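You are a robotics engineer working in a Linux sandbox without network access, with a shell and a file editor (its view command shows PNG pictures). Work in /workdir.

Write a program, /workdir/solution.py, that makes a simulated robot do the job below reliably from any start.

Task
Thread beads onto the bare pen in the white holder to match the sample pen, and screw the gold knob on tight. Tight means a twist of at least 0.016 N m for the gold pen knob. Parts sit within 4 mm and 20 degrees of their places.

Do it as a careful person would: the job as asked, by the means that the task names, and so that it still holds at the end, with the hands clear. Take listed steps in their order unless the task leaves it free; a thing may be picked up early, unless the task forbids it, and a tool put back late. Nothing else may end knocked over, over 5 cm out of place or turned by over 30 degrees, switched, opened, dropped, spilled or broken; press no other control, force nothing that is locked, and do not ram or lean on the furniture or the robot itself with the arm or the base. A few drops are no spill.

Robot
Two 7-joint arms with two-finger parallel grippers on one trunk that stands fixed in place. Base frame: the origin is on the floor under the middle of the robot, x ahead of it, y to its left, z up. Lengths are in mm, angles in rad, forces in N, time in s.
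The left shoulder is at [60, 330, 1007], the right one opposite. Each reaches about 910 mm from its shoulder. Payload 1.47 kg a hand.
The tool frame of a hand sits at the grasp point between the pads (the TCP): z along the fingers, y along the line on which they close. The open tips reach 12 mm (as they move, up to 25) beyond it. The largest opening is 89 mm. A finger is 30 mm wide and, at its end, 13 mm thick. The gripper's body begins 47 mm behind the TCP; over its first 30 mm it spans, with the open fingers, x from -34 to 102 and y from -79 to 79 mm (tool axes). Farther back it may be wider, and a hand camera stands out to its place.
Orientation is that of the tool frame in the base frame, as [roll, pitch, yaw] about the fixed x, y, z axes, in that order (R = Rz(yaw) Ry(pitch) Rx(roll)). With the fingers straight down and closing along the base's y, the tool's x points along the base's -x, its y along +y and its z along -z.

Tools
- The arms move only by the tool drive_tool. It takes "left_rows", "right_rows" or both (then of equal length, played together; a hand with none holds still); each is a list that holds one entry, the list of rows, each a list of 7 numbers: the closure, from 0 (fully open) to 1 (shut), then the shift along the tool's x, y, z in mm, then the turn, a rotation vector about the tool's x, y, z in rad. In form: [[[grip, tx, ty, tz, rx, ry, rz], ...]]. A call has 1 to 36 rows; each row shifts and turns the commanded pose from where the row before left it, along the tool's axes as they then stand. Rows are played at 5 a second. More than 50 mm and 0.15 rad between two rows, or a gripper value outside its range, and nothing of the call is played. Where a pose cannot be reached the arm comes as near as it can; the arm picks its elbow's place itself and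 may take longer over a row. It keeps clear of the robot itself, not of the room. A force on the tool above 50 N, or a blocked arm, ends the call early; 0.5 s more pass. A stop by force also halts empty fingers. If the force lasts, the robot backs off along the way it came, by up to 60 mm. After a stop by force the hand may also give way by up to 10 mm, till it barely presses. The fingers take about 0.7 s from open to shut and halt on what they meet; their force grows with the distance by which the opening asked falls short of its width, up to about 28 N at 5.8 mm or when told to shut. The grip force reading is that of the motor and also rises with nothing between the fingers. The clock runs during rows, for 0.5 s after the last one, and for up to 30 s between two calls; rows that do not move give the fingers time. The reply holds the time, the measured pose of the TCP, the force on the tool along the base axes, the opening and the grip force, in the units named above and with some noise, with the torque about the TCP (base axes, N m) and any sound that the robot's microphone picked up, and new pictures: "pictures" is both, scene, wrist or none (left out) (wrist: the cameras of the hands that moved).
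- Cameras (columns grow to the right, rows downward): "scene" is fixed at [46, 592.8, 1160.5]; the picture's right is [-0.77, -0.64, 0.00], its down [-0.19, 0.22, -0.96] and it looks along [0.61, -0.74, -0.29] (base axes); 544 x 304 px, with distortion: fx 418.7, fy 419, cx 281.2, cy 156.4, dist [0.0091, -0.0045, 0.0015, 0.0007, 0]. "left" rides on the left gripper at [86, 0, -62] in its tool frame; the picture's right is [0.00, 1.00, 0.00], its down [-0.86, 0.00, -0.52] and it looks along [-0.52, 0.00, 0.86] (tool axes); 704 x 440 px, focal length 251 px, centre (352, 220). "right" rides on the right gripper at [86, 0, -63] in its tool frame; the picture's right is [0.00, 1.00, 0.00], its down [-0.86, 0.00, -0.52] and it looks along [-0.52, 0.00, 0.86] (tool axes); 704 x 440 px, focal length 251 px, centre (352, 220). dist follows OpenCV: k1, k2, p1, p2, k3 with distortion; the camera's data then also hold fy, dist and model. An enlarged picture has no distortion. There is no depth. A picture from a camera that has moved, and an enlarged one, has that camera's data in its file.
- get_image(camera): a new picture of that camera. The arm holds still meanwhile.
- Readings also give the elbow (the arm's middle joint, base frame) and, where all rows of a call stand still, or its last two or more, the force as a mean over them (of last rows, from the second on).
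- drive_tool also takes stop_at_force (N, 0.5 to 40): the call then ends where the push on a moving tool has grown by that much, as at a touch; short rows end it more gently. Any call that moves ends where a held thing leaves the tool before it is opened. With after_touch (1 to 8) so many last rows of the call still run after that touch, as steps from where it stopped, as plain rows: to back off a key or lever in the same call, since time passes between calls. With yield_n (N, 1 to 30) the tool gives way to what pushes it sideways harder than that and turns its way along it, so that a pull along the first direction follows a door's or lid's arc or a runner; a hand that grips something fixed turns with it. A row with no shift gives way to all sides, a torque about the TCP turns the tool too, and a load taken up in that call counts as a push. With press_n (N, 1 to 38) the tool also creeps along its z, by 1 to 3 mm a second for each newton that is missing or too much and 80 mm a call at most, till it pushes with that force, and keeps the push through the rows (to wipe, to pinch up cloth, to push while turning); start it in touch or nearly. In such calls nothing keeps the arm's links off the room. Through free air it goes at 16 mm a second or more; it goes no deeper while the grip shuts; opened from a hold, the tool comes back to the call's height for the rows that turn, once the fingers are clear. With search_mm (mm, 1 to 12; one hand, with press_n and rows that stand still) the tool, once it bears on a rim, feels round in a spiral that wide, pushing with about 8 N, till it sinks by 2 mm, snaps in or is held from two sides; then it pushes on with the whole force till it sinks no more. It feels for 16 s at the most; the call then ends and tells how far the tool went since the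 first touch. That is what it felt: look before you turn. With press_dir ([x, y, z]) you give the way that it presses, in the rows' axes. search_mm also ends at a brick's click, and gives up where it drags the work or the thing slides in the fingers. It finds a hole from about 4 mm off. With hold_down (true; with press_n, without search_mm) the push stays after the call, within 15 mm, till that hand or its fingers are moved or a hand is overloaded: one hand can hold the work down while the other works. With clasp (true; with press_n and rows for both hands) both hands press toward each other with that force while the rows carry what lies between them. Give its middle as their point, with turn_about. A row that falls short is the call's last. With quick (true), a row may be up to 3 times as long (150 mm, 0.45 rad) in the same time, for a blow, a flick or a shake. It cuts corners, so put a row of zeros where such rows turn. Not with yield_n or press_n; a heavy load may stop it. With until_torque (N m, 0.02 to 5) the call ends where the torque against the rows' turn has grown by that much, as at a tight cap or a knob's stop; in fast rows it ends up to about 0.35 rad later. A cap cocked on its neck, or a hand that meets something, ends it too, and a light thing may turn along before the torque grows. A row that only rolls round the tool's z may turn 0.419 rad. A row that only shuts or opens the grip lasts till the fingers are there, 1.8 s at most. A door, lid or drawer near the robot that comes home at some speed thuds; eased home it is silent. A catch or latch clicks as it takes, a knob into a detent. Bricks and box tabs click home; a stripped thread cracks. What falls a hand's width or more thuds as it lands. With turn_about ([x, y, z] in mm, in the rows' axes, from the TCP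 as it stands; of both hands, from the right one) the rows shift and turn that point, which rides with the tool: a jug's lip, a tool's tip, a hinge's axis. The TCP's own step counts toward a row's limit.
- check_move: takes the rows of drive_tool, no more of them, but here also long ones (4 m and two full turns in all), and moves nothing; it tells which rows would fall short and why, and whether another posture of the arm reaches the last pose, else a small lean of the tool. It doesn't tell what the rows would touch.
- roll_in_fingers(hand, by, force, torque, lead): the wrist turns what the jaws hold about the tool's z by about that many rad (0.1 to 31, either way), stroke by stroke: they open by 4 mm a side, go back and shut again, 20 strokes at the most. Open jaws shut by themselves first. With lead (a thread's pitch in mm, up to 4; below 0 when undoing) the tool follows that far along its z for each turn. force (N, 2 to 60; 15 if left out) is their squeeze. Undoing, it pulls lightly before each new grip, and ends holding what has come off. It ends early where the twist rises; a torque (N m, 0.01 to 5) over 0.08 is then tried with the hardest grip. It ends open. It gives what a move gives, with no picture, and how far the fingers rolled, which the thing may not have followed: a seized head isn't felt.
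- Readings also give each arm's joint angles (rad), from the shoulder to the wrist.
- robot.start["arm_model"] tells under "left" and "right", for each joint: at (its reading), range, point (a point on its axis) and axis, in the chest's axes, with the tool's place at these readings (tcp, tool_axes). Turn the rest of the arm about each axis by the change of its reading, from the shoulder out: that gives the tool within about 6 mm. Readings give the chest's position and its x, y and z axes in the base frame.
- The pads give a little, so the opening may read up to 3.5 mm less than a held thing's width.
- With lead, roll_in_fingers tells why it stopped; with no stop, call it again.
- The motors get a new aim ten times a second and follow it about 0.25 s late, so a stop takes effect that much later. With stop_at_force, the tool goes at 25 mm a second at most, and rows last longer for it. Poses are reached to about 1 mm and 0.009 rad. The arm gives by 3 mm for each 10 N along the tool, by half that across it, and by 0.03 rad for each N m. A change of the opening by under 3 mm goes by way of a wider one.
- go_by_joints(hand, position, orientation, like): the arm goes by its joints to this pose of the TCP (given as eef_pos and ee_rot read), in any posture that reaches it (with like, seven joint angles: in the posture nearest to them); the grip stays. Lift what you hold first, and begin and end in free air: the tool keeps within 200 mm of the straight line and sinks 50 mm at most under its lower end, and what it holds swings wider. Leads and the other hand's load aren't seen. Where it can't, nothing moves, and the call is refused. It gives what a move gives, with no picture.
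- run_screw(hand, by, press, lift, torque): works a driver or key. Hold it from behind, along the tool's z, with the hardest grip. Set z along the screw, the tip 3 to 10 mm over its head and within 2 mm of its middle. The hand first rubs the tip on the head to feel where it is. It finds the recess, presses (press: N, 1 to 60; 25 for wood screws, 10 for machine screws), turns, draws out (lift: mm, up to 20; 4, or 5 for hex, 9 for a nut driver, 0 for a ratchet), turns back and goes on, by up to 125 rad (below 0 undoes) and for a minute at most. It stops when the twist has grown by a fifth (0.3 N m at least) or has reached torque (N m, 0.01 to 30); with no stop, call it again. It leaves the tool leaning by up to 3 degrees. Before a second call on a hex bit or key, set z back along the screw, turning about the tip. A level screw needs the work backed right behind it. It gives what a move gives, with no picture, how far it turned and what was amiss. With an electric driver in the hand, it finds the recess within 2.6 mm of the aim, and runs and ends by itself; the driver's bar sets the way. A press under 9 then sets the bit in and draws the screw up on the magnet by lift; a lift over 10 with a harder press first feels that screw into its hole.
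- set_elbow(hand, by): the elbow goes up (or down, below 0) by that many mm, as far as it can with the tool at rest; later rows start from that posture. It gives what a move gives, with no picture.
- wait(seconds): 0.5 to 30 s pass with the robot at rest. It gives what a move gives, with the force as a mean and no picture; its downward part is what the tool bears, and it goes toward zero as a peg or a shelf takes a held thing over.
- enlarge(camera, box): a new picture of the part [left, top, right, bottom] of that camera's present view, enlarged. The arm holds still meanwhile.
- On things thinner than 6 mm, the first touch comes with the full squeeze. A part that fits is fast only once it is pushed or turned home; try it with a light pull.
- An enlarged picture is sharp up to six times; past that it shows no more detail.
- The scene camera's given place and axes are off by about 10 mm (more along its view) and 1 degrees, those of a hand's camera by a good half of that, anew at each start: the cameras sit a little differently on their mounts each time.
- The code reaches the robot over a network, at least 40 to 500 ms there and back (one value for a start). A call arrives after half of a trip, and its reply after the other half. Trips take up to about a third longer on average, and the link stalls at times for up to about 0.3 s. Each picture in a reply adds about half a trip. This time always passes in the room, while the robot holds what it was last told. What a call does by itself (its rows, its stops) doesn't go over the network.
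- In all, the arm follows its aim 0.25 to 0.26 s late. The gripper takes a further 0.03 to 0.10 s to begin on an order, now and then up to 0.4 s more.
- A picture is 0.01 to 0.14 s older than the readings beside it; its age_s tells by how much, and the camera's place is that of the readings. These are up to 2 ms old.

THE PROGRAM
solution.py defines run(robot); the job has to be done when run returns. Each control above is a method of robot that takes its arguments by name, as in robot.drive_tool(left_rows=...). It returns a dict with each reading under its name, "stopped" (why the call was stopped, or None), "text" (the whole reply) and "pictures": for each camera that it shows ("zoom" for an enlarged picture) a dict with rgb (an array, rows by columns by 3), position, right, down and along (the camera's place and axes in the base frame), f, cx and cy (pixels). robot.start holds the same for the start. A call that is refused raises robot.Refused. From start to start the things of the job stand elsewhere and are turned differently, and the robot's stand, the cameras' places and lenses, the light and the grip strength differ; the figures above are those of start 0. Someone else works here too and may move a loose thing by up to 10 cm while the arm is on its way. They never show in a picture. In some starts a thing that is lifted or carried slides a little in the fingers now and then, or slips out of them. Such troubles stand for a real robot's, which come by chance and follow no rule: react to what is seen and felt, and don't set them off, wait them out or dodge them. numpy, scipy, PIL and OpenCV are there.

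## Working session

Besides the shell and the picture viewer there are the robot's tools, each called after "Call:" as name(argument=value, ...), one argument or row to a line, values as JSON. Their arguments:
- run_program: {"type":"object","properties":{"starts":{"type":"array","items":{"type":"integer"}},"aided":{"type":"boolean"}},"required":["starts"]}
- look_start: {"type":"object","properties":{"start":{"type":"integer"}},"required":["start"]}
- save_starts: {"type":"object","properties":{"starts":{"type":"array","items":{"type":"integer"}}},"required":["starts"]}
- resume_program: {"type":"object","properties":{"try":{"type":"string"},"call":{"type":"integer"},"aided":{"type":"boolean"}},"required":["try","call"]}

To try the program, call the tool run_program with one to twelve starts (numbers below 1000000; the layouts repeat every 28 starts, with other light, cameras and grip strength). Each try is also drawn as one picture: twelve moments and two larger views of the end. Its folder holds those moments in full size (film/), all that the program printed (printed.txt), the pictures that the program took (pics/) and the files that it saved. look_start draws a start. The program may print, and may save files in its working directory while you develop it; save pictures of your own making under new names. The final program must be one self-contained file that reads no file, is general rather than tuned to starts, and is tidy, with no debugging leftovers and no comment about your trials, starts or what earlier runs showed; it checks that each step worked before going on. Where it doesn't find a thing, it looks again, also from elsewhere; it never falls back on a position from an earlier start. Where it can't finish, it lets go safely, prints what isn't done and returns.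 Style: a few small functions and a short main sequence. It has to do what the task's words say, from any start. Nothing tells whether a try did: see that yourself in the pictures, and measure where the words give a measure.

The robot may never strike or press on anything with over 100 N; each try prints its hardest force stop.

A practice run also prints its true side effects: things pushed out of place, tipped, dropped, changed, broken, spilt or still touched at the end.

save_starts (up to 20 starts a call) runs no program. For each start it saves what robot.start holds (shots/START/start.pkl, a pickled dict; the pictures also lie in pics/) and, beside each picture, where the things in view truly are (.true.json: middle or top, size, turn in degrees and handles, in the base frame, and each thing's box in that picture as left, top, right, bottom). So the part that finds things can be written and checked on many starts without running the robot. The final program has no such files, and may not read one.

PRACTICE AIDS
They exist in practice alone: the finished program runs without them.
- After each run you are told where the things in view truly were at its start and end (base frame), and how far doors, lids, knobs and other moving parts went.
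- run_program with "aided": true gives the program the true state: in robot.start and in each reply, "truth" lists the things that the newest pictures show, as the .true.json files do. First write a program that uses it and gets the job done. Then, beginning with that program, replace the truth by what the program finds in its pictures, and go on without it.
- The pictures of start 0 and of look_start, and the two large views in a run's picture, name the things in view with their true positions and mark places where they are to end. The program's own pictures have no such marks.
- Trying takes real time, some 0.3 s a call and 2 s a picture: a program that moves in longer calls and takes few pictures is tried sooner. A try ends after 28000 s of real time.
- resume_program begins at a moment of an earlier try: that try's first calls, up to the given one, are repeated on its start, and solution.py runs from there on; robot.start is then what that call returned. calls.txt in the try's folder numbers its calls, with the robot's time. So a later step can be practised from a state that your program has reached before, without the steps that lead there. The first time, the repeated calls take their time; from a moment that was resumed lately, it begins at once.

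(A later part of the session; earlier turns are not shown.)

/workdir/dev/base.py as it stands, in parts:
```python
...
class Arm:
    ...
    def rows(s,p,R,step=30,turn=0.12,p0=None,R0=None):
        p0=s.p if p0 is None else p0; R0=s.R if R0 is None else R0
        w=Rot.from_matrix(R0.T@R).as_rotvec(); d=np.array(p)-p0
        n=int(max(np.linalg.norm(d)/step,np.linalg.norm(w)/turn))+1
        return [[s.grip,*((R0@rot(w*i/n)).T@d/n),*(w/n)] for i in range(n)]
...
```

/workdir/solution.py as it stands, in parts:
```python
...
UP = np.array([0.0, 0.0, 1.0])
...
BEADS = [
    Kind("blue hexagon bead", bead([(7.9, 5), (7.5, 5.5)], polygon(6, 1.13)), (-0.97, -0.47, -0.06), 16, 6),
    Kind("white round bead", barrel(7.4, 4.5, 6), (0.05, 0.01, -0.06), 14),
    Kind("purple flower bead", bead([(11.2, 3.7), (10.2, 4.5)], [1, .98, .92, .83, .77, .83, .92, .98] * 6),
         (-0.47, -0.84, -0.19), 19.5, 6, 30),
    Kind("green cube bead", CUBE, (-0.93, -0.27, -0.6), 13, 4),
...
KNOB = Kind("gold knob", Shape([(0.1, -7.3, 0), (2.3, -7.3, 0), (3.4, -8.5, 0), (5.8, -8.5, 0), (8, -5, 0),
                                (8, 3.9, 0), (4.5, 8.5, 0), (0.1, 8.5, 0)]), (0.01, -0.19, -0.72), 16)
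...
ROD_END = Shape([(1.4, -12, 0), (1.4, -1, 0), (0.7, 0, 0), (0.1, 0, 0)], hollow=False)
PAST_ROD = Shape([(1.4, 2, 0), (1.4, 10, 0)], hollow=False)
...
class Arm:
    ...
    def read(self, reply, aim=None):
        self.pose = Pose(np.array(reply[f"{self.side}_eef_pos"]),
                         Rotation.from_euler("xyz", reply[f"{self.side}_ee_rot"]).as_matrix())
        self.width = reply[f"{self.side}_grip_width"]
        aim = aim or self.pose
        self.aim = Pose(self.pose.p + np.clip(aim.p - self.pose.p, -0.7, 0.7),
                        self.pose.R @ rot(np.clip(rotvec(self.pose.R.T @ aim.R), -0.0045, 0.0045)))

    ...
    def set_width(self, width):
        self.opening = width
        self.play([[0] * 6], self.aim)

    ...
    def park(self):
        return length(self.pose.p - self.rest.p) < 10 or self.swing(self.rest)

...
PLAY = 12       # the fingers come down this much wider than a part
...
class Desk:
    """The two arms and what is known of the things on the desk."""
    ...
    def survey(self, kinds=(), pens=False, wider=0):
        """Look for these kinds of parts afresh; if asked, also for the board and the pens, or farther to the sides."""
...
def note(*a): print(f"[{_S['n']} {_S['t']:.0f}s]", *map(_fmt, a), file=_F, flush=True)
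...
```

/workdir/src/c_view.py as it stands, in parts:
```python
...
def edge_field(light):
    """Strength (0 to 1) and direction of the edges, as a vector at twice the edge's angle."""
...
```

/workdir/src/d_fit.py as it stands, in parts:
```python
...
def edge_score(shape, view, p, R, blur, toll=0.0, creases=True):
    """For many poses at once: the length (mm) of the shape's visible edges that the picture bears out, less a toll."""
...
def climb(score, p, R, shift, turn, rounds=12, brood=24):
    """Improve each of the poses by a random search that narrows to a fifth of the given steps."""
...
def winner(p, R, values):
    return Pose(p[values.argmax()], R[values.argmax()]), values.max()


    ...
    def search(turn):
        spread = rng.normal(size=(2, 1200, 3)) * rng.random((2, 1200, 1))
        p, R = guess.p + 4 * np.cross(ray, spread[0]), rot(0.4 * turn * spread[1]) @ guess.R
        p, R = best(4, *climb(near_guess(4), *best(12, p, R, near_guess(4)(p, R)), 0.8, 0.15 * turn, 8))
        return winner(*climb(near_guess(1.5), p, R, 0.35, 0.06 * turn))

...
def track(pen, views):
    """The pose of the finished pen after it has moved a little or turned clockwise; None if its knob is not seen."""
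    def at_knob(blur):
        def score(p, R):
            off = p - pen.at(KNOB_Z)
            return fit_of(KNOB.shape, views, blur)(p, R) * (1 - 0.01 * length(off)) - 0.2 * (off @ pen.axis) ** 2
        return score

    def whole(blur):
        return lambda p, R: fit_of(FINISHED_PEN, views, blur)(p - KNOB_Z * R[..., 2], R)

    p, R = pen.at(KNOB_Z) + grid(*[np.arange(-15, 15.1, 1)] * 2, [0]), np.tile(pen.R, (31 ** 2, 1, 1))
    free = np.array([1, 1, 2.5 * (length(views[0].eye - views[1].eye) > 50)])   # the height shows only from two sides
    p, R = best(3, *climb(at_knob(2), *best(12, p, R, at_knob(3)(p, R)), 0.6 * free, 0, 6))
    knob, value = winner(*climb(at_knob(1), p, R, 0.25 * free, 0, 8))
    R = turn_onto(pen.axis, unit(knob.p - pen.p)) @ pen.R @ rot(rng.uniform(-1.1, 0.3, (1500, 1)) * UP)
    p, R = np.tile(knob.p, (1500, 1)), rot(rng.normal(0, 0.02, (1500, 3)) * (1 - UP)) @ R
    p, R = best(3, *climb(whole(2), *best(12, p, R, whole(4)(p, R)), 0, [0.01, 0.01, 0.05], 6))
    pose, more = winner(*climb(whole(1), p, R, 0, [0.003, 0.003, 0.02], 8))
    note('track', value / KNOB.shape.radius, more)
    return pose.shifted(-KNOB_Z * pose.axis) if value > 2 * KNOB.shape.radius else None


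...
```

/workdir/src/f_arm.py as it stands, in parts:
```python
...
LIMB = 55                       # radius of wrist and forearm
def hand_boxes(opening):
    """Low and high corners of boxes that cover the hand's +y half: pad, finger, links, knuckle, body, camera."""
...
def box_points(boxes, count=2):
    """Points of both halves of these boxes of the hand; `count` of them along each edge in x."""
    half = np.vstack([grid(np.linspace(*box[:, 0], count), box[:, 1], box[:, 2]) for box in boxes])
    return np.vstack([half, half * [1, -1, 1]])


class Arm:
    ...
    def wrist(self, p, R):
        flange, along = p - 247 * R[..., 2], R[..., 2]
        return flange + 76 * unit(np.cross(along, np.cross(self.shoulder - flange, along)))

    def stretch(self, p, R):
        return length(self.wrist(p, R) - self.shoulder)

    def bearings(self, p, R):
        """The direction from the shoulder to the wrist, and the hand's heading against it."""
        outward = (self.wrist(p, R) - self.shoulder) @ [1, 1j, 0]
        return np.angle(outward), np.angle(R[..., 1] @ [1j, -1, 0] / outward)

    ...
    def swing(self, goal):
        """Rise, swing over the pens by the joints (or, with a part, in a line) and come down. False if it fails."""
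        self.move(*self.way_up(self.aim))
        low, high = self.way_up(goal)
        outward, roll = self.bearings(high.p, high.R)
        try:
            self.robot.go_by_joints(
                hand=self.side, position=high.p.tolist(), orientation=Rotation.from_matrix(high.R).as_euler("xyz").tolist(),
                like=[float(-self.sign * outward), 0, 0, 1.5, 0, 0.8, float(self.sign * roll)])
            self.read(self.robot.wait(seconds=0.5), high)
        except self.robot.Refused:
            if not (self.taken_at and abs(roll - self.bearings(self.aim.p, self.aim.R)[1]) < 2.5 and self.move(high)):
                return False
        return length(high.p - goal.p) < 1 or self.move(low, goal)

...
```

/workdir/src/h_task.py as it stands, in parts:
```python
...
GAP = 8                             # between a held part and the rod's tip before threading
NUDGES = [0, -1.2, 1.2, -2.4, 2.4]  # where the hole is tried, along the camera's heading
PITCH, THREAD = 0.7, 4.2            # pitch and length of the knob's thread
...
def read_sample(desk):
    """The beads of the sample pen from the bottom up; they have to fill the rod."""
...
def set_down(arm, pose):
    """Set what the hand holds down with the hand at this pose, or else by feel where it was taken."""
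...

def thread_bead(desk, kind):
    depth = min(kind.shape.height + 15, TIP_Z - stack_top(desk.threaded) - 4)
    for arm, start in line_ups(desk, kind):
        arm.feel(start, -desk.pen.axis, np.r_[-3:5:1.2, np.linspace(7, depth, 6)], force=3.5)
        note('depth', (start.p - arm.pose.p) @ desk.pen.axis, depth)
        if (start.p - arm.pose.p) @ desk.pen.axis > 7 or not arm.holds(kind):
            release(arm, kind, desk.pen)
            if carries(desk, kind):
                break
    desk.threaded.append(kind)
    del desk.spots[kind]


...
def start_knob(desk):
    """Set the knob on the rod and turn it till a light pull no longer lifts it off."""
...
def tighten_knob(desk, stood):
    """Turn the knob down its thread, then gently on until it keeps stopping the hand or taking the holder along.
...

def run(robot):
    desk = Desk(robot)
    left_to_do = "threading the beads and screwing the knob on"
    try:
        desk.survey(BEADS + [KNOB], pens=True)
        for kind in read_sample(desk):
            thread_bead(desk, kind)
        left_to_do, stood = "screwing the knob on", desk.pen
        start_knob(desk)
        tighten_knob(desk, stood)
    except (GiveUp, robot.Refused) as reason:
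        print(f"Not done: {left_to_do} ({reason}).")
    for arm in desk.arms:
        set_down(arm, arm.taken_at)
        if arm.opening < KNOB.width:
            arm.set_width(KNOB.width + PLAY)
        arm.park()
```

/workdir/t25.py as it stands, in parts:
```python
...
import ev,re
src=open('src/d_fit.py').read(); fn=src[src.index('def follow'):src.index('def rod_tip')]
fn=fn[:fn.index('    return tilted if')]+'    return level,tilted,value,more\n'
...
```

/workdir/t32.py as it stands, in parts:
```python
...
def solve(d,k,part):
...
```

```bash
cd /workdir && cat > t50.py <<'EOF'
import glob,re,numpy as np
from collections import Counter
C=Counter(); N=Counter(); rows=[]
for r in sorted(glob.glob('runs/03[1249]*')+glob.glob('runs/04[12]*')):
    seq=[]
    for l in open(r+'/debug.txt'):
        if '  width ' in l: seq=[]
        m=re.search(r'held \[(.*?)\] \[(.*?)\] seen \[(.*?)\] \[(.*?)\]',l)
        if m: seen=np.array(m[3].split(),float); ax=np.array(m[4].split(),float)
        m=re.search(r'\] depth (\S+)',l)
        if m:
            e=np.cross([0,1,0],-ax); e=e*np.sign(e[0]); nud=[0,-1.2,1.2,-2.4,2.4,0,0][len(seq)]
            seq.append((seen@e+nud,float(m[1])))
            tilt=int(round(np.degrees(np.arcsin(np.clip(ax[0],-1,1)))/15)*15)
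            if float(m[1])>7:
                C[len(seq)]+=1; N[tilt,len(seq)>1]+=1
                if len(seq)>1: rows.append(f"{r[14:]} t{tilt} "+' '.join(f'{x-seq[0][0]:+.1f}({d:.0f})' for x,d in seq[1:]))
            elif len(seq)==5: rows.append(f'{r[14:]} t{tilt} ALL MISSED')
print(dict(C)); print(sorted(N.items())); print(' | '.join(rows))
EOF
python t50.py
```

```text
{1: 443, 2: 10, 4: 1, 3: 6, 5: 2}
[((-15, False), 1), ((0, False), 100), ((0, True), 7), ((15, False), 150), ((15, True), 3), ((30, False), 96), ((30, True), 6), ((45, False), 79), ((45, True), 2), ((60, False), 11), ((60, True), 1), ((75, False), 6)]
57 t30 -1.0(26) | 77 t45 +1.0(-5) +8.8(0) +5.3(28) | 81 t0 -0.9(24) | 81 t30 -1.0(-0) +1.4(24) | 114 t15 -1.2(1) +0.6(28) | 126 t0 -1.1(24) | 141 t30 -1.1(29) | 142 t30 -1.5(3) +1.2(31) | 144 t15 -1.1(2) +0.8(2) -2.7(2) +0.1(24) | 145 t30 -1.4(23) | 161 t60 -0.8(29) | 153 t0 -2.3(2) -0.1(2) -3.3(3) +1.2(28) | 153 t0 -1.7(2) +0.5(29) | 158 t15 -2.0(0) +0.6(28) | 168 t45 -1.5(24) | 171 t0 -1.3(0) +1.6(27) | 171 t0 -1.1(28) | 171 t0 -1.4(19) | 177 t30 -1.1(28)
```

```bash
cd /workdir && cp -r src src_042 && python - <<'EOF'
def sub(f,old,new):
    s=open(f).read(); assert s.count(old)==1,(f,old); open(f,'w').write(s.replace(old,new))
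sub('src/h_task.py','NUDGES = [0, -1.2, 1.2, -2.4, 2.4]','NUDGES = [0, -1.4, 1.4, 2.8, -2.8]')
sub('src/d_fit.py','''    pose, more = winner(*climb(whole(1), p, R, 0, [0.003, 0.003, 0.02], 8))
    note('track', value / KNOB.shape.radius, more)''','''    pose, _ = winner(*climb(whole(1), p, R, 0, [0.003, 0.003, 0.02], 8))
    note('track', value / KNOB.shape.radius)''')
s=open('src/h_task.py').read(); a=s.index('def run(robot):')
s=s[:a]+'''def leave(desk):
    """Set down whatever a hand still holds and draw both hands clear."""
    for arm in desk.arms:
        set_down(arm, arm.taken_at)
        if arm.opening < KNOB.width:
            arm.set_width(KNOB.width + PLAY)
        arm.park()


def run(robot):
    desk = Desk(robot)
    left_to_do = "threading the beads and screwing the knob on"
    try:
        desk.survey(BEADS + [KNOB], pens=True)
        for kind in read_sample(desk):
            thread_bead(desk, kind)
        left_to_do, stood = "screwing the knob on", desk.pen
        start_knob(desk)
        tighten_knob(desk, stood)
    except (GiveUp, robot.Refused) as reason:
        print(f"Not done: {left_to_do}, as {reason}. Beads on the pen: {len(desk.threaded)}.")
    finally:
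        leave(desk)
'''
open('src/h_task.py','w').write(s)
EOF
cat > fin.sh <<'EOF'
cat src/*.py | grep -v "note(" > solution.py; python -m py_compile solution.py
EOF
sh fin.sh; wc -l solution.py; awk 'length>120{print FILENAME":"NR": "length": "$0}' solution.py | cut -c1-200; python -m pyflakes solution.py 2>&1 | head; python - <<'EOF'
import ast,re
s=open('/workdir/solution.py').read(); t=ast.parse(s)
names=[n.name for n in ast.walk(t) if isinstance(n,(ast.FunctionDef,ast.ClassDef))]+[x.id for n in t.body if isinstance(n,ast.Assign) for y in n.targets for x in ast.walk(y) if isinstance(x,ast.Name)]+[a.asname or a.name for n in t.body if isinstance(n,(ast.Import,ast.ImportFrom)) for a in n.names]
print('unused',[n for n in names if len(re.findall(r'\b'+n+r'\b',s))<2])
for f in ast.walk(t):
    if isinstance(f,ast.FunctionDef):
        st={x.id for x in ast.walk(f) if isinstance(x,ast.Name) and isinstance(x.ctx,ast.Store)}|{a.arg for a in f.args.args}; ld={x.id for x in ast.walk(f) if isinstance(x,ast.Name) and isinstance(x.ctx,ast.Load)}
        if st-ld-{'_','self'}: print(f.name,st-ld-{'_','self'})
print(sorted([(f.end_lineno-f.lineno+1,f.name) for f in ast.walk(t) if isinstance(f,ast.FunctionDef)])[-8:])
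EOF
```

```text
1275 solution.py
solution.py:301: 122:         mount = mount - np.linalg.solve(slope.T @ (slope * weight[:, None]) + 1e-3 * np.eye(6), slope.T @ (weight * miss))
solution.py:417: 124:             end, past = (np.array([edge_score(shape, view, p, R, blur) for view in views]) for shape in (ROD_END, PAST_ROD))
solution.py:472: 124:         self.field = sum(w * np.nan_to_num(edge_field(layer)) for w, layer in zip(weights, layers)) / (weights.sum(0) + 0.1)
solution.py:620: 127:         lowest = np.minimum(p[..., 2] + (R[..., 2, :] @ box_points(hand_boxes(30)).T).min(-1), self.wrist(p, R)[..., 2] - LIMB)
solution.py:712: 124:                 hand=self.side, position=high.p.tolist(), orientation=Rotation.from_matrix(high.R).as_euler("xyz").tolist(),
python3.13: No module named pyflakes
unused ['__matmul__']
[(22, 'approach'), (22, 'at_rest'), (22, 'find_tip'), (23, '__init__'), (23, 'grasps'), (23, 'plan_drag'), (26, 'knob_grips'), (30, 'line_ups')]
```

```bash
cd /workdir && python - <<'EOF'
def sub(f,old,new):
    s=open(f).read(); assert s.count(old)==1,(f,old); open(f,'w').write(s.replace(old,new))
sub('src/h_task.py','{left_to_do}, as {reason}. Beads','{left_to_do} ({reason}). Beads')
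sub('src/c_view.py','''        mount = mount - np.linalg.solve(slope.T @ (slope * weight[:, None]) + 1e-3 * np.eye(6), slope.T @ (weight * miss))''','''        mount = mount - np.linalg.solve((slope.T * weight) @ slope + 1e-3 * np.eye(6), slope.T @ (weight * miss))''')
sub('src/d_fit.py','''            end, past = (np.array([edge_score(shape, view, p, R, blur) for view in views]) for shape in (ROD_END, PAST_ROD))''','''            end, past = (np.array([edge_score(shape, view, p, R, blur) for view in views])
                         for shape in (ROD_END, PAST_ROD))''')
sub('src/e_find.py','''        self.field = sum(w * np.nan_to_num(edge_field(layer)) for w, layer in zip(weights, layers)) / (weights.sum(0) + 0.1)''','''        shares = weights / (weights.sum(0) + 0.1)
        self.field = sum(share * np.nan_to_num(edge_field(layer)) for share, layer in zip(shares, layers))''')
sub('src/f_arm.py','''        lowest = np.minimum(p[..., 2] + (R[..., 2, :] @ box_points(hand_boxes(30)).T).min(-1), self.wrist(p, R)[..., 2] - LIMB)
        return p + np.maximum(level - lowest, 0)[..., None] * UP''','''        """The places straight above at which hand and wrist are over a level."""
        hand = p[..., 2] + (R[..., 2, :] @ box_points(hand_boxes(30)).T).min(-1)
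        return p + np.maximum(level - np.minimum(hand, self.wrist(p, R)[..., 2] - LIMB), 0)[..., None] * UP''')
sub('src/f_arm.py','''        outward, roll = self.bearings(high.p, high.R)
        try:
            self.robot.go_by_joints(
                hand=self.side, position=high.p.tolist(), orientation=Rotation.from_matrix(high.R).as_euler("xyz").tolist(),
                like=[float(-self.sign * outward), 0, 0, 1.5, 0, 0.8, float(self.sign * roll)])
''','''        outward, roll = self.bearings(high.p, high.R)
        orientation = Rotation.from_matrix(high.R).as_euler("xyz").tolist()
        posture = [float(-self.sign * outward), 0, 0, 1.5, 0, 0.8, float(self.sign * roll)]
        try:
            self.robot.go_by_joints(hand=self.side, position=high.p.tolist(), orientation=orientation, like=posture)
''')
sub('src/f_arm.py','''    def stretch(self, p, R):
''','''    def stretch(self, p, R):
        """The distance from the shoulder to the wrist."""
''')
sub('src/h_task.py','''def thread_bead(desk, kind):
''','''def thread_bead(desk, kind):
    """Slide a bead onto the rod by feel, let it go and see that it is there."""
''')
EOF
sh fin.sh; awk 'length>120' solution.py | wc -l; grep -n "#" solution.py | grep -v -- "-----" | cut -c1-150 | head -50; grep -c "open(\|truth\|pickle" solution.py; md5sum solution.py; cp solution.py final_a.py
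```

```text
0
9:TABLE, BOARD = 750.0, 758.0             # heights of the table and of the bead board on it
134:    colour: tuple       # log of red, green and blue against the grey of the table
135:    width: float        # between the pads
136:    grips: int = 36     # evenly spread directions from its x axis along which the pads can close on it
137:    first: float = 0.0  # angle of the first of them (degrees)
158:# A pen's frame lies under the middle of its holder.
159:COLLAR_Z, TIP_Z = 83.5, 172.0           # where the first bead rests and where the rod ends
160:KNOB_Z = 177.0                          # the middle of the knob, half way down its thread
161:FULL = 178.0                            # how high beads and knob fill a finished pen
441:    free = np.array([1, 1, 2.5 * (length(views[0].eye - views[1].eye) > 50)])   # the height shows only from two sides
558:OPEN = 88.9                     # the gripper's largest opening
559:CLEAR = 952.0                   # a height at which the hand passes over the pens
560:EYE = np.array([86, 0, -62])    # the camera in the tool frame
561:NEAREST, FARTHEST = 260, 638    # usable distances from a shoulder to its wrist
562:PEEK = 55                       # height over a grasp from which the part is looked at once more
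563:LIMB = 55                       # radius of wrist and forearm
588:        self.opening = OPEN     # what the fingers are told with the next rows
601:    # -- reach and room; these take many hand poses at once
650:    # -- moving
731:    # -- seeing
747:# Hand poses (x, y, z, heading, tilt) from which the left camera sees the table; the right one's are mirrored.
750:PLAY = 12       # the fingers come down this much wider than a part
751:SNUG = 6        # and this much where room is short
752:WIDE = 50       # their opening between two strokes on the knob
753:TILTS = [-90, -20, -10, *range(0, 56, 5), 65, 75, 90]   # of a hand against a hole (degrees)
754:SIDES = [-12.4, -11, -8, -4, 0, 4, 8, 11, 12.4]         # of a part from the pads' middle
755:DRAG = 55       # how far a part that no hand can grip is drawn
756:DETOUR = 16     # the effort at which it pays to set a part aside and take it anew
853:    if abs(kind.shape.height - kind.width) < 2.5:   # it can be fetched from any side, to be set down and taken anew
963:GAP = 8                             # between a held part and the rod's tip before threading
964:NUDGES = [0, -1.4, 1.4, 2.8, -2.8]  # where the hole is tried, along the camera's heading
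965:PITCH, THREAD = 0.7, 4.2            # pitch and length of the knob's thread
966:TIGHT, GENTLE = 0.05, 0.03          # the torque (N m) that the knob is brought to, and the step (rad) near the end
967:PRESS = 3                           # how much deeper the hand aims while it turns the knob, to keep the holder down
1121:            if seen.axis @ held.axis < 0.99:    # it has turned in the fingers
0
0c3198dbcae3d7c8ecebff05a3910034  solution.py
```

Call:
run_program(
  starts=[200,201,202,203,204,205,206,207,208,209,210,211],
)

```text
start 200: the program ran to its end; ended at 777 s after 467 calls; force stops 0; side effects: none; picture: runs/043_start200/film.png
truly, at the start (base frame, mm): bare pen stand middle [669.0, 4.0, 844.0], turned -89.0 degrees; blue hexagon bead middle [581.0, -14.0, 763.0], turned 19.0 degrees; white round bead middle [605.0, -218.0, 756.0], turned 177.0 degrees; purple flower bead middle [719.0, 270.0, 754.0], turned -43.0 degrees; green cube bead middle [573.0, 293.0, 756.0], turned -154.0 degrees; red barrel bead middle [726.0, 13.0, 764.0], turned -5.0 degrees; yellow star bead middle [531.0, -11.0, 754.0], turned 1.0 degrees; pink round bead middle [742.0, 181.0, 765.0], turned -47.0 degrees; gold pen knob middle [547.0, 114.0, 759.0], turned 98.0 degrees; black round bead middle [607.0, 126.0, 765.0], turned -66.0 degrees; orange cube bead middle [669.0, 77.0, 764.0], turned 26.0 degrees; cream bead board middle [668.0, 24.0, 754.0], turned -89.0 degrees
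truly, at the end (base frame, mm): bare pen stand middle [684.0, -1.0, 844.0], turned -87.0 degrees; blue hexagon bead middle [684.0, -2.0, 847.0], turned 3.0 degrees; white round bead middle [684.0, -2.0, 859.0], turned -143.0 degrees; purple flower bead middle [684.0, -2.0, 869.0], turned -76.0 degrees; green cube bead middle [684.0, -2.0, 880.0], turned 141.0 degrees; red barrel bead middle [683.0, -2.0, 893.0], turned 13.0 degrees; yellow star bead middle [684.0, -2.0, 904.0], turned 11.0 degrees; pink round bead middle [684.0, -2.0, 915.0], turned -69.0 degrees; gold pen knob middle [684.0, -1.0, 932.0], turned 65.0 degrees
truly, parts that move: top left drawer slides from 0 (shut) to 360 (open) mm: 0 at the start, 0 to 0 on the way, 0 at the end; middle left drawer slides from 0 (shut) to 360 (open) mm: 0 at the start, 0 to 0 on the way, 0 at the end

start 201: the program ran to its end; ended at 795 s after 494 calls; force stops 0; side effects: none; picture: runs/043_start201/film.png
truly, at the start (base frame, mm): bare pen stand middle [777.0, 43.0, 844.0], turned 179.0 degrees; blue hexagon bead middle [723.0, 137.0, 763.0], turned 37.0 degrees; white round bead middle [694.0, -10.0, 764.0], turned -118.0 degrees; purple flower bead middle [681.0, 247.0, 754.0], turned -139.0 degrees; green cube bead middle [580.0, 279.0, 756.0], turned -33.0 degrees; red barrel bead middle [588.0, 49.0, 764.0], turned -106.0 degrees; yellow star bead middle [636.0, 36.0, 762.0], turned 28.0 degrees; pink round bead middle [596.0, 185.0, 765.0], turned -167.0 degrees; gold pen knob middle [570.0, -33.0, 766.0], turned -54.0 degrees; black round bead middle [601.0, 138.0, 765.0], turned -67.0 degrees; finished sample pen middle [712.0, -95.0, 849.0], turned -90.0 degrees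; cream bead board middle [660.0, 35.0, 754.0], turned -90.0 degrees; orange cube bead middle [662.0, 88.0, 764.0], turned 25.0 degrees
truly, at the end (base frame, mm): bare pen stand middle [779.0, 52.0, 844.0], turned 170.0 degrees; blue hexagon bead middle [779.0, 52.0, 847.0], turned 2.0 degrees; purple flower bead middle [779.0, 51.0, 869.0], turned -179.0 degrees; green cube bead middle [778.0, 51.0, 880.0], turned -116.0 degrees; red barrel bead middle [779.0, 51.0, 893.0], turned -66.0 degrees; yellow star bead middle [780.0, 51.0, 904.0], turned 81.0 degrees; pink round bead middle [779.0, 51.0, 915.0], turned -151.0 degrees; gold pen knob middle [779.0, 52.0, 932.0], turned -53.0 degrees
truly, parts that move: top left drawer slides from 0 (shut) to 360 (open) mm: 0 at the start, 0 to 0 on the way, 0 at the end

start 202: the program ran to its end; ended at 705 s after 442 calls; force stops 0; side effects: none; picture: runs/043_start202/film.png
truly, at the start (base frame, mm): bare pen stand middle [676.0, 7.0, 844.0], turned -84.0 degrees; blue hexagon bead middle [604.0, -39.0, 763.0], turned 30.0 degrees; white round bead middle [578.0, -136.0, 764.0], turned -52.0 degrees; purple flower bead middle [649.0, 261.0, 754.0], turned 133.0 degrees; green cube bead middle [618.0, 200.0, 764.0], turned 27.0 degrees; red barrel bead middle [603.0, 145.0, 764.0], turned 129.0 degrees; yellow star bead middle [598.0, 24.0, 762.0], turned 163.0 degrees; pink round bead middle [531.0, 218.0, 758.0], turned 108.0 degrees; gold pen knob middle [563.0, 46.0, 766.0], turned -3.0 degrees; finished sample pen middle [678.0, -96.0, 849.0], turned -90.0 degrees; black round bead middle [568.0, 137.0, 765.0], turned -67.0 degrees; cream bead board middle [627.0,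 34.0, 754.0], turned -90.0 degrees; orange cube bead middle [629.0, 87.0, 764.0], turned 25.0 degrees
truly, at the end (base frame, mm): bare pen stand middle [665.0, 12.0, 844.0], turned -94.0 degrees; blue hexagon bead middle [664.0, 12.0, 847.0], turned -1.0 degrees; white round bead middle [664.0, 12.0, 859.0], turned -49.0 degrees; purple flower bead middle [664.0, 12.0, 869.0], turned 118.0 degrees; green cube bead middle [664.0, 12.0, 880.0], turned -30.0 degrees; red barrel bead middle [664.0, 12.0, 893.0], turned 119.0 degrees; yellow star bead middle [665.0, 13.0, 904.0], turned 174.0 degrees; pink round bead middle [665.0, 12.0, 915.0], turned 10.0 degrees; gold pen knob middle [665.0, 12.0, 932.0], turned -3.0 degrees
truly, parts that move: top left drawer slides from 0 (shut) to 360 (open) mm: 0 at the start, 0 to 0 on the way, 0 at the end

start 203: the program ran to its end; ended at 647 s after 431 calls; force stops 0; side effects: none; picture: runs/043_start203/film.png
truly, at the start (base frame, mm): bare pen stand middle [647.0, -53.0, 844.0], turned 77.0 degrees; blue hexagon bead middle [546.0, -26.0, 763.0], turned 77.0 degrees; white round bead middle [729.0, -1.0, 756.0], turned 157.0 degrees; purple flower bead middle [684.0, 122.0, 762.0], turned -161.0 degrees; green cube bead middle [606.0, 154.0, 764.0], turned 74.0 degrees; red barrel bead middle [531.0, -163.0, 764.0], turned 6.0 degrees; yellow star bead middle [713.0, 47.0, 761.0], turned -74.0 degrees; pink round bead middle [540.0, 201.0, 757.0], turned -24.0 degrees; gold pen knob middle [566.0, -158.0, 766.0], turned -15.0 degrees; black round bead middle [551.0, 88.0, 765.0], turned -67.0 degrees; finished sample pen middle [662.0, -145.0, 849.0], turned -90.0 degrees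; orange cube bead middle [612.0, 38.0, 764.0], turned 25.0 degrees; cream bead board middle [610.0, -15.0, 754.0], turned -90.0 degrees
truly, at the end (base frame, mm): bare pen stand middle [645.0, -53.0, 844.0], turned 72.0 degrees; blue hexagon bead middle [646.0, -52.0, 847.0], turned 52.0 degrees; white round bead middle [646.0, -53.0, 859.0], turned 161.0 degrees; purple flower bead middle [645.0, -52.0, 869.0], turned 170.0 degrees; green cube bead middle [645.0, -52.0, 880.0], turned 54.0 degrees; red barrel bead middle [645.0, -52.0, 893.0], turned 41.0 degrees; yellow star bead middle [645.0, -52.0, 904.0], turned -165.0 degrees; pink round bead middle [645.0, -53.0, 915.0], turned -47.0 degrees; gold pen knob middle [645.0, -53.0, 932.0], turned -32.0 degrees
truly, parts that move: top left drawer slides from 0 (shut) to 360 (open) mm: 0 at the start, 0 to 0 on the way, 0 at the end

start 204: the program ran to its end; ended at 714 s after 398 calls; force stops 0; side effects: none; picture: runs/043_start204/film.png
truly, at the start (base frame, mm): bare pen stand middle [605.0, -151.0, 844.0], turned -92.0 degrees; blue hexagon bead middle [727.0, 3.0, 763.0], turned 123.0 degrees; white round bead middle [775.0, 15.0, 756.0], turned -136.0 degrees; purple flower bead middle [706.0, 274.0, 754.0], turned 142.0 degrees; green cube bead middle [750.0, 241.0, 756.0], turned -125.0 degrees; red barrel bead middle [634.0, -17.0, 764.0], turned -111.0 degrees; yellow star bead middle [701.0, -36.0, 762.0], turned 180.0 degrees; pink round bead middle [620.0, 247.0, 757.0], turned 53.0 degrees; gold pen knob middle [694.0, 75.0, 766.0], turned 61.0 degrees; black round bead middle [596.0, 121.0, 765.0], turned -68.0 degrees; orange cube bead middle [655.0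, 70.0, 764.0], turned 24.0 degrees
truly, at the end (base frame, mm): bare pen stand middle [608.0, -148.0, 844.0], turned -102.0 degrees; blue hexagon bead middle [608.0, -148.0, 847.0], turned 87.0 degrees; white round bead middle [609.0, -148.0, 859.0], turned 33.0 degrees; purple flower bead middle [609.0, -148.0, 869.0], turned 101.0 degrees; green cube bead middle [609.0, -148.0, 880.0], turned -176.0 degrees; red barrel bead middle [609.0, -148.0, 893.0], turned -130.0 degrees; yellow star bead middle [609.0, -147.0, 904.0], turned 153.0 degrees; pink round bead middle [608.0, -149.0, 915.0], turned 13.0 degrees; gold pen knob middle [608.0, -148.0, 932.0], turned 28.0 degrees
truly, parts that move: top left drawer slides from 0 (shut) to 360 (open) mm: 0 at the start, 0 to 0 on the way, 0 at the end

start 205: the program ran to its end; ended at 628 s after 399 calls; force stops 0; side effects: none; picture: runs/043_start205/film.png
truly, at the start (base frame, mm): bare pen stand middle [649.0, -44.0, 844.0], turned 176.0 degrees; blue hexagon bead middle [785.0, -36.0, 763.0], turned -159.0 degrees; white round bead middle [629.0, 45.0, 764.0], turned 142.0 degrees; purple flower bead middle [705.0, 302.0, 754.0], turned 84.0 degrees; green cube bead middle [762.0, 270.0, 756.0], turned 54.0 degrees; red barrel bead middle [628.0, 188.0, 764.0], turned 22.0 degrees; yellow star bead middle [733.0, -179.0, 754.0], turned 22.0 degrees; pink round bead middle [648.0, 290.0, 757.0], turned -118.0 degrees; gold pen knob middle [783.0, 58.0, 766.0], turned 94.0 degrees; black round bead middle [651.0, 138.0, 765.0], turned -67.0 degrees
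truly, at the end (base frame, mm): bare pen stand middle [649.0, -46.0, 844.0], turned 169.0 degrees; blue hexagon bead middle [649.0, -45.0, 847.0], turned -159.0 degrees; white round bead middle [650.0, -45.0, 859.0], turned 131.0 degrees; purple flower bead middle [650.0, -45.0, 869.0], turned 69.0 degrees; green cube bead middle [650.0, -45.0, 880.0], turned 48.0 degrees; red barrel bead middle [650.0, -45.0, 893.0], turned -5.0 degrees; yellow star bead middle [651.0, -47.0, 904.0], turned 25.0 degrees; pink round bead middle [650.0, -45.0, 915.0], turned -167.0 degrees; gold pen knob middle [649.0, -46.0, 932.0], turned 81.0 degrees
truly, parts that move: top left drawer slides from 0 (shut) to 360 (open) mm: 0 at the start, 0 to 0 on the way, 0 at the end; middle left drawer slides from 0 (shut) to 360 (open) mm: 0 at the start, 0 to 0 on the way, 0 at the end

start 206: the program ran to its end; ended at 1215 s after 732 calls; force stops 0; side effects: sticker wallet was pushed out of place; picture: runs/043_start206/film.png
truly, at the start (base frame, mm): bare pen stand middle [731.0, 20.0, 841.0], turned -89.0 degrees; blue hexagon bead middle [697.0, 182.0, 763.0], turned 67.0 degrees; white round bead middle [511.0, -122.0, 764.0], turned 66.0 degrees; purple flower bead middle [567.0, 314.0, 754.0], turned 41.0 degrees; green cube bead middle [662.0, 259.0, 756.0], turned -40.0 degrees; red barrel bead middle [557.0, 1.0, 764.0], turned -22.0 degrees; yellow star bead middle [491.0, 26.0, 754.0], turned 175.0 degrees; pink round bead middle [613.0, 256.0, 757.0], turned 107.0 degrees; gold pen knob middle [596.0, -98.0, 766.0], turned -32.0 degrees; black round bead middle [551.0, 138.0, 765.0], turned -67.0 degrees; finished sample pen middle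 [662.0, -95.0, 849.0], turned -90.0 degrees; orange cube bead middle [612.0, 88.0, 764.0], turned 25.0 degrees
truly, at the end (base frame, mm): bare pen stand middle [791.0, 102.0, 842.0], turned -98.0 degrees; blue hexagon bead middle [791.0, 103.0, 845.0], turned 115.0 degrees; white round bead middle [791.0, 105.0, 856.0], turned 122.0 degrees; purple flower bead middle [791.0, 107.0, 867.0], turned 100.0 degrees; green cube bead middle [790.0, 109.0, 877.0], turned 30.0 degrees; red barrel bead middle [790.0, 112.0, 890.0], turned -141.0 degrees; yellow star bead middle [791.0, 113.0, 901.0], turned 30.0 degrees; pink round bead middle [825.0, 131.0, 757.0], turned 41.0 degrees; gold pen knob middle [720.0, 55.0, 759.0], turned 110.0 degrees
truly, parts that move: top left drawer slides from 0 (shut) to 360 (open) mm: 0 at the start, 0 to 0 on the way, 0 at the end; middle left drawer slides from 0 (shut) to 360 (open) mm: 0 at the start, 0 to 0 on the way, 0 at the end
Not done: screwing the knob on (the knob did not come tight). Beads on the pen: 7.

start 207: the program ran to its end; ended at 710 s after 413 calls; force stops 0; side effects: none; picture: runs/043_start207/film.png
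truly, at the start (base frame, mm): bare pen stand middle [560.0, -35.0, 844.0], turned -90.0 degrees; blue hexagon bead middle [483.0, 22.0, 763.0], turned -29.0 degrees; white round bead middle [466.0, -125.0, 764.0], turned 26.0 degrees; purple flower bead middle [476.0, 200.0, 754.0], turned -107.0 degrees; green cube bead middle [658.0, 232.0, 756.0], turned 163.0 degrees; red barrel bead middle [643.0, 72.0, 764.0], turned 147.0 degrees; yellow star bead middle [496.0, 1.0, 762.0], turned 86.0 degrees; pink round bead middle [655.0, 168.0, 758.0], turned 40.0 degrees; gold pen knob middle [525.0, -139.0, 766.0], turned -70.0 degrees; black round bead middle [501.0, 88.0, 765.0], turned -67.0 degrees; finished sample pen middle [612.0, -145.0, 849.0], turned -90.0 degrees; orange cube bead middle [562.0, 38.0, 764.0], turned 25.0 degrees; cream bead board middle [560.0, -15.0, 754.0], turned -90.0 degrees
truly, at the end (base frame, mm): bare pen stand middle [561.0, -30.0, 844.0], turned -95.0 degrees; blue hexagon bead middle [562.0, -29.0, 847.0], turned -26.0 degrees; white round bead middle [562.0, -30.0, 859.0], turned 9.0 degrees; purple flower bead middle [561.0, -30.0, 869.0], turned -126.0 degrees; green cube bead middle [561.0, -29.0, 880.0], turned 128.0 degrees; red barrel bead middle [561.0, -29.0, 893.0], turned 119.0 degrees; yellow star bead middle [562.0, -29.0, 904.0], turned 102.0 degrees; pink round bead middle [561.0, -30.0, 915.0], turned -114.0 degrees; gold pen knob middle [561.0, -30.0, 932.0], turned -75.0 degrees
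truly, parts that move: top left drawer slides from 0 (shut) to 360 (open) mm: 0 at the start, 0 to 0 on the way, 0 at the end; middle left drawer slides from 0 (shut) to 360 (open) mm: 0 at the start, 0 to 0 on the way, 0 at the end

start 208: the program ran to its end; ended at 724 s after 449 calls; force stops 0; side effects: none; picture: runs/043_start208/film.png
truly, at the start (base frame, mm): bare pen stand middle [615.0, -85.0, 844.0], turned 130.0 degrees; blue hexagon bead middle [577.0, -4.0, 763.0], turned 141.0 degrees; white round bead middle [759.0, 16.0, 764.0], turned -135.0 degrees; purple flower bead middle [569.0, 168.0, 754.0], turned -164.0 degrees; green cube bead middle [650.0, 72.0, 764.0], turned -144.0 degrees; red barrel bead middle [648.0, 28.0, 764.0], turned 145.0 degrees; yellow star bead middle [568.0, -203.0, 762.0], turned 96.0 degrees; pink round bead middle [696.0, 201.0, 757.0], turned -170.0 degrees; gold pen knob middle [731.0, -101.0, 766.0], turned 14.0 degrees; black round bead middle [601.0, 38.0, 765.0], turned -67.0 degrees; finished sample pen middle [712.0, -195.0, 849.0], turned -90.0 degrees; cream bead board middle [660.0, -65.0, 754.0], turned -90.0 degrees; orange cube bead middle [662.0, -12.0, 764.0], turned 25.0 degrees
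truly, at the end (base frame, mm): bare pen stand middle [613.0, -84.0, 844.0], turned 127.0 degrees; blue hexagon bead middle [613.0, -84.0, 847.0], turned 106.0 degrees; white round bead middle [614.0, -84.0, 859.0], turned -149.0 degrees; purple flower bead middle [614.0, -84.0, 869.0], turned 171.0 degrees; green cube bead middle [614.0, -84.0, 880.0], turned -162.0 degrees; red barrel bead middle [614.0, -84.0, 893.0], turned 114.0 degrees; yellow star bead middle [614.0, -84.0, 904.0], turned 92.0 degrees; pink round bead middle [613.0, -84.0, 915.0], turned 154.0 degrees; gold pen knob middle [613.0, -84.0, 932.0], turned 7.0 degrees
truly, parts that move: top left drawer slides from 0 (shut) to 360 (open) mm: 0 at the start, 0 to 0 on the way, 0 at the end

start 209: the program ran to its end; ended at 654 s after 395 calls; force stops 0; side effects: none; picture: runs/043_start209/film.png
truly, at the start (base frame, mm): bare pen stand middle [576.0, -164.0, 844.0], turned -93.0 degrees; blue hexagon bead middle [500.0, 41.0, 763.0], turned -92.0 degrees; white round bead middle [617.0, -73.0, 764.0], turned 91.0 degrees; purple flower bead middle [595.0, 30.0, 762.0], turned 45.0 degrees; green cube bead middle [568.0, 82.0, 756.0], turned 172.0 degrees; red barrel bead middle [649.0, -106.0, 764.0], turned -127.0 degrees; yellow star bead middle [450.0, -249.0, 760.0], turned 89.0 degrees; pink round bead middle [483.0, 113.0, 757.0], turned 48.0 degrees; gold pen knob middle [648.0, -141.0, 766.0], turned 179.0 degrees; finished sample pen middle [607.0, -259.0, 849.0], turned -93.0 degrees; black round bead middle [507.0, -21.0, 765.0], turned -70.0 degrees; cream bead board middle [561.0, -127.0, 754.0], turned -93.0 degrees; orange cube bead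 middle [566.0, -74.0, 764.0], turned 22.0 degrees
truly, at the end (base frame, mm): bare pen stand middle [576.0, -160.0, 844.0], turned -95.0 degrees; blue hexagon bead middle [576.0, -160.0, 847.0], turned -137.0 degrees; white round bead middle [576.0, -160.0, 859.0], turned 66.0 degrees; purple flower bead middle [576.0, -160.0, 869.0], turned 44.0 degrees; green cube bead middle [576.0, -160.0, 880.0], turned 104.0 degrees; red barrel bead middle [576.0, -160.0, 893.0], turned -169.0 degrees; yellow star bead middle [575.0, -160.0, 904.0], turned -53.0 degrees; pink round bead middle [576.0, -160.0, 915.0], turned 8.0 degrees; gold pen knob middle [576.0, -160.0, 932.0], turned -152.0 degrees; finished sample pen middle [608.0, -259.0, 849.0], turned -93.0 degrees
truly, parts that move: top left drawer slides from 0 (shut) to 360 (open) mm: 0 at the start, 0 to 0 on the way, 0 at the end

start 210: the program ran to its end; ended at 726 s after 423 calls; force stops 0; side effects: none; picture: runs/043_start210/film.png
truly, at the start (base frame, mm): bare pen stand middle [607.0, 34.0, 844.0], turned -93.0 degrees; blue hexagon bead middle [533.0, 60.0, 763.0], turned 137.0 degrees; white round bead middle [646.0, 88.0, 764.0], turned 82.0 degrees; purple flower bead middle [527.0, 289.0, 754.0], turned -132.0 degrees; green cube bead middle [501.0, 208.0, 756.0], turned 156.0 degrees; red barrel bead middle [669.0, 24.0, 764.0], turned 129.0 degrees; yellow star bead middle [516.0, 46.0, 762.0], turned 135.0 degrees; pink round bead middle [694.0, 277.0, 757.0], turned -134.0 degrees; gold pen knob middle [587.0, -102.0, 766.0], turned -126.0 degrees; black round bead middle [556.0, 160.0, 765.0], turned -70.0 degrees; orange cube bead middle [614.0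, 107.0, 764.0], turned 22.0 degrees; finished sample pen middle [653.0, -79.0, 849.0], turned -93.0 degrees; cream bead board middle [609.0, 54.0, 754.0], turned -93.0 degrees
truly, at the end (base frame, mm): bare pen stand middle [631.0, 36.0, 844.0], turned -90.0 degrees; blue hexagon bead middle [631.0, 36.0, 847.0], turned 132.0 degrees; white round bead middle [631.0, 37.0, 859.0], turned -5.0 degrees; purple flower bead middle [631.0, 36.0, 869.0], turned -170.0 degrees; green cube bead middle [631.0, 36.0, 880.0], turned 160.0 degrees; red barrel bead middle [631.0, 36.0, 893.0], turned 166.0 degrees; yellow star bead middle [632.0, 37.0, 904.0], turned 152.0 degrees; pink round bead middle [631.0, 36.0, 915.0], turned 169.0 degrees; gold pen knob middle [631.0, 36.0, 932.0], turned -72.0 degrees
truly, parts that move: top left drawer slides from 0 (shut) to 360 (open) mm: 0 at the start, 0 to 0 on the way, 0 at the end

start 211: the program ran to its end; ended at 664 s after 451 calls; force stops 0; side effects: none; picture: runs/043_start211/film.png
truly, at the start (base frame, mm): bare pen stand middle [609.0, -311.0, 836.0], turned 53.0 degrees; blue hexagon bead middle [642.0, -89.0, 763.0], turned -105.0 degrees; white round bead middle [508.0, -184.0, 757.0], turned 25.0 degrees; purple flower bead middle [658.0, 134.0, 754.0], turned 82.0 degrees; green cube bead middle [611.0, 99.0, 764.0], turned 128.0 degrees; red barrel bead middle [634.0, 41.0, 764.0], turned 98.0 degrees; yellow star bead middle [603.0, -138.0, 762.0], turned 97.0 degrees; pink round bead middle [522.0, 76.0, 765.0], turned -138.0 degrees; gold pen knob middle [489.0, 8.0, 759.0], turned 101.0 degrees; black round bead middle [557.0, 36.0, 765.0], turned -67.0 degrees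; orange cube bead middle [617.0, -14.0, 764.0], turned 25.0 degrees; cream bead board middle [615.0, -67.0, 754.0], turned -90.0 degrees; finished sample pen middle [667.0, -197.0, 849.0], turned -90.0 degrees; swatch card middle [800.0, 173.0, 751.0], turned -86.0 degrees
truly, at the end (base frame, mm): bare pen stand middle [617.0, -303.0, 836.0], turned 40.0 degrees; blue hexagon bead middle [617.0, -303.0, 839.0], turned -158.0 degrees; white round bead middle [617.0, -303.0, 851.0], turned 141.0 degrees; purple flower bead middle [617.0, -303.0, 861.0], turned 21.0 degrees; green cube bead middle [617.0, -303.0, 872.0], turned 87.0 degrees; red barrel bead middle [617.0, -303.0, 885.0], turned 54.0 degrees; yellow star bead middle [618.0, -303.0, 896.0], turned 82.0 degrees; pink round bead middle [617.0, -303.0, 907.0], turned -124.0 degrees; gold pen knob middle [617.0, -303.0, 924.0], turned 74.0 degrees
truly, parts that move: top left drawer slides from 0 (shut) to 360 (open) mm: 0 at the start, 0 to 0 on the way, 0 at the end
```

```bash
cd /workdir && ls && md5sum solution.py final_a.py && ls runs | tail -15 && ls runs/043_start206 runs/043_start206/film && cat runs/043_start206/printed.txt && tail -80 runs/043_start206/calls.txt | cut -c1-220
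```

```text
__pycache__
cache
cal.py
cal2.py
cal3.py
dev
dl.py
ev.py
fin.sh
final_a.py
g.py
kin.py
lg.py
mk.sh
mont.py
o0.txt
o1.txt
o7.txt
pics
rl.py
runs
shots
solution.py
src
src_022
src_023
src_027
src_032
src_038
src_042
start0
t1.py
t10.py
t11.py
t12.py
t13.py
t14.py
t15.py
t16.py
t17.py
t18.py
t19.py
t2.py
t20.py
t21.py
t22.py
t23.py
t24.py
t25.py
t26.py
t27.py
t28.py
t29.py
t3.py
t30.py
t31.py
t32.py
t4.py
t40.py
t41.py
t42.py
t43.py
t44.py
t45.py
t46.py
t47.py
t48.py
t49.py
t5.py
t50.py
t6.py
t7.py
t8.py
t9.py
tab.py
z1.py
z10.py
z11.py
z12.py
z13.py
z14.py
z15.py
z16.py
z17.py
z18.py
z2.py
z3.py
z4.py
z5.py
z6.py
z7.py
z8.py
z9.py
0c3198dbcae3d7c8ecebff05a3910034  solution.py
0c3198dbcae3d7c8ecebff05a3910034  final_a.py
042_start175
042_start177
042_start188
043_start200
043_start201
043_start202
043_start203
043_start204
043_start205
043_start206
043_start207
043_start208
043_start209
043_start210
043_start211
runs/043_start206:
calls.txt
film
film.png
pics
printed.txt
solution.py

runs/043_start206/film:
00_0s.png
01_46s.png
02_93s.png
03_136s.png
04_191s.png
05_270s.png
06_421s.png
07_581s.png
08_756s.png
09_886s.png
10_1042s.png
11_1215s.png
Not done: screwing the knob on (the knob did not come tight). Beads on the pen: 7.
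653 1074.0 s enlarge
654 1077.4 s drive_tool
655 1077.7 s enlarge
656 1080.1 s drive_tool
657 1082.9 s go_by_joints
658 1084.1 s wait
659 1084.4 s enlarge
660 1088.2 s go_by_joints
661 1089.4 s wait
662 1089.7 s enlarge
663 1091.7 s go_by_joints
664 1092.9 s wait
665 1093.2 s enlarge
666 1096.4 s go_by_joints
667 1097.7 s wait
668 1098.0 s enlarge
669 1100.0 s go_by_joints
670 1101.2 s wait
671 1101.5 s enlarge
672 1105.1 s go_by_joints
673 1106.3 s wait
674 1109.7 s go_by_joints
675 1110.9 s wait
676 1111.3 s enlarge
677 1115.1 s go_by_joints
678 1116.3 s wait
679 1116.5 s enlarge
680 1118.6 s go_by_joints
681 1119.9 s wait
682 1120.2 s enlarge
683 1123.4 s go_by_joints
684 1124.7 s wait
685 1124.9 s enlarge
686 1127.0 s go_by_joints
687 1128.3 s wait
688 1128.5 s enlarge
689 1139.0 s go_by_joints
690 1140.2 s wait
691 1143.5 s go_by_joints
692 1144.8 s wait
693 1146.2 s drive_tool
694 1148.2 s drive_tool
695 1148.4 s enlarge
696 1151.7 s drive_tool
697 1152.0 s enlarge
698 1154.5 s drive_tool
699 1158.0 s go_by_joints
700 1159.3 s wait
701 1159.6 s enlarge
702 1163.4 s go_by_joints
703 1164.7 s wait
704 1165.0 s enlarge
705 1167.0 s go_by_joints
706 1168.3 s wait
707 1168.5 s enlarge
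708 1171.8 s go_by_joints
709 1173.0 s wait
710 1173.3 s enlarge
711 1176.1 s go_by_joints
712 1177.4 s wait
713 1177.6 s enlarge
714 1179.9 s go_by_joints
715 1181.2 s wait
716 1184.5 s go_by_joints
717 1185.7 s wait
718 1186.0 s enlarge
719 1189.9 s go_by_joints
720 1191.2 s wait
721 1191.4 s enlarge
722 1193.6 s go_by_joints
723 1194.8 s wait
724 1195.1 s enlarge
725 1198.4 s go_by_joints
726 1199.6 s wait
727 1199.9 s enlarge
728 1201.9 s go_by_joints
729 1203.1 s wait
730 1203.3 s enlarge
731 1213.8 s go_by_joints
732 1215.1 s wait
```

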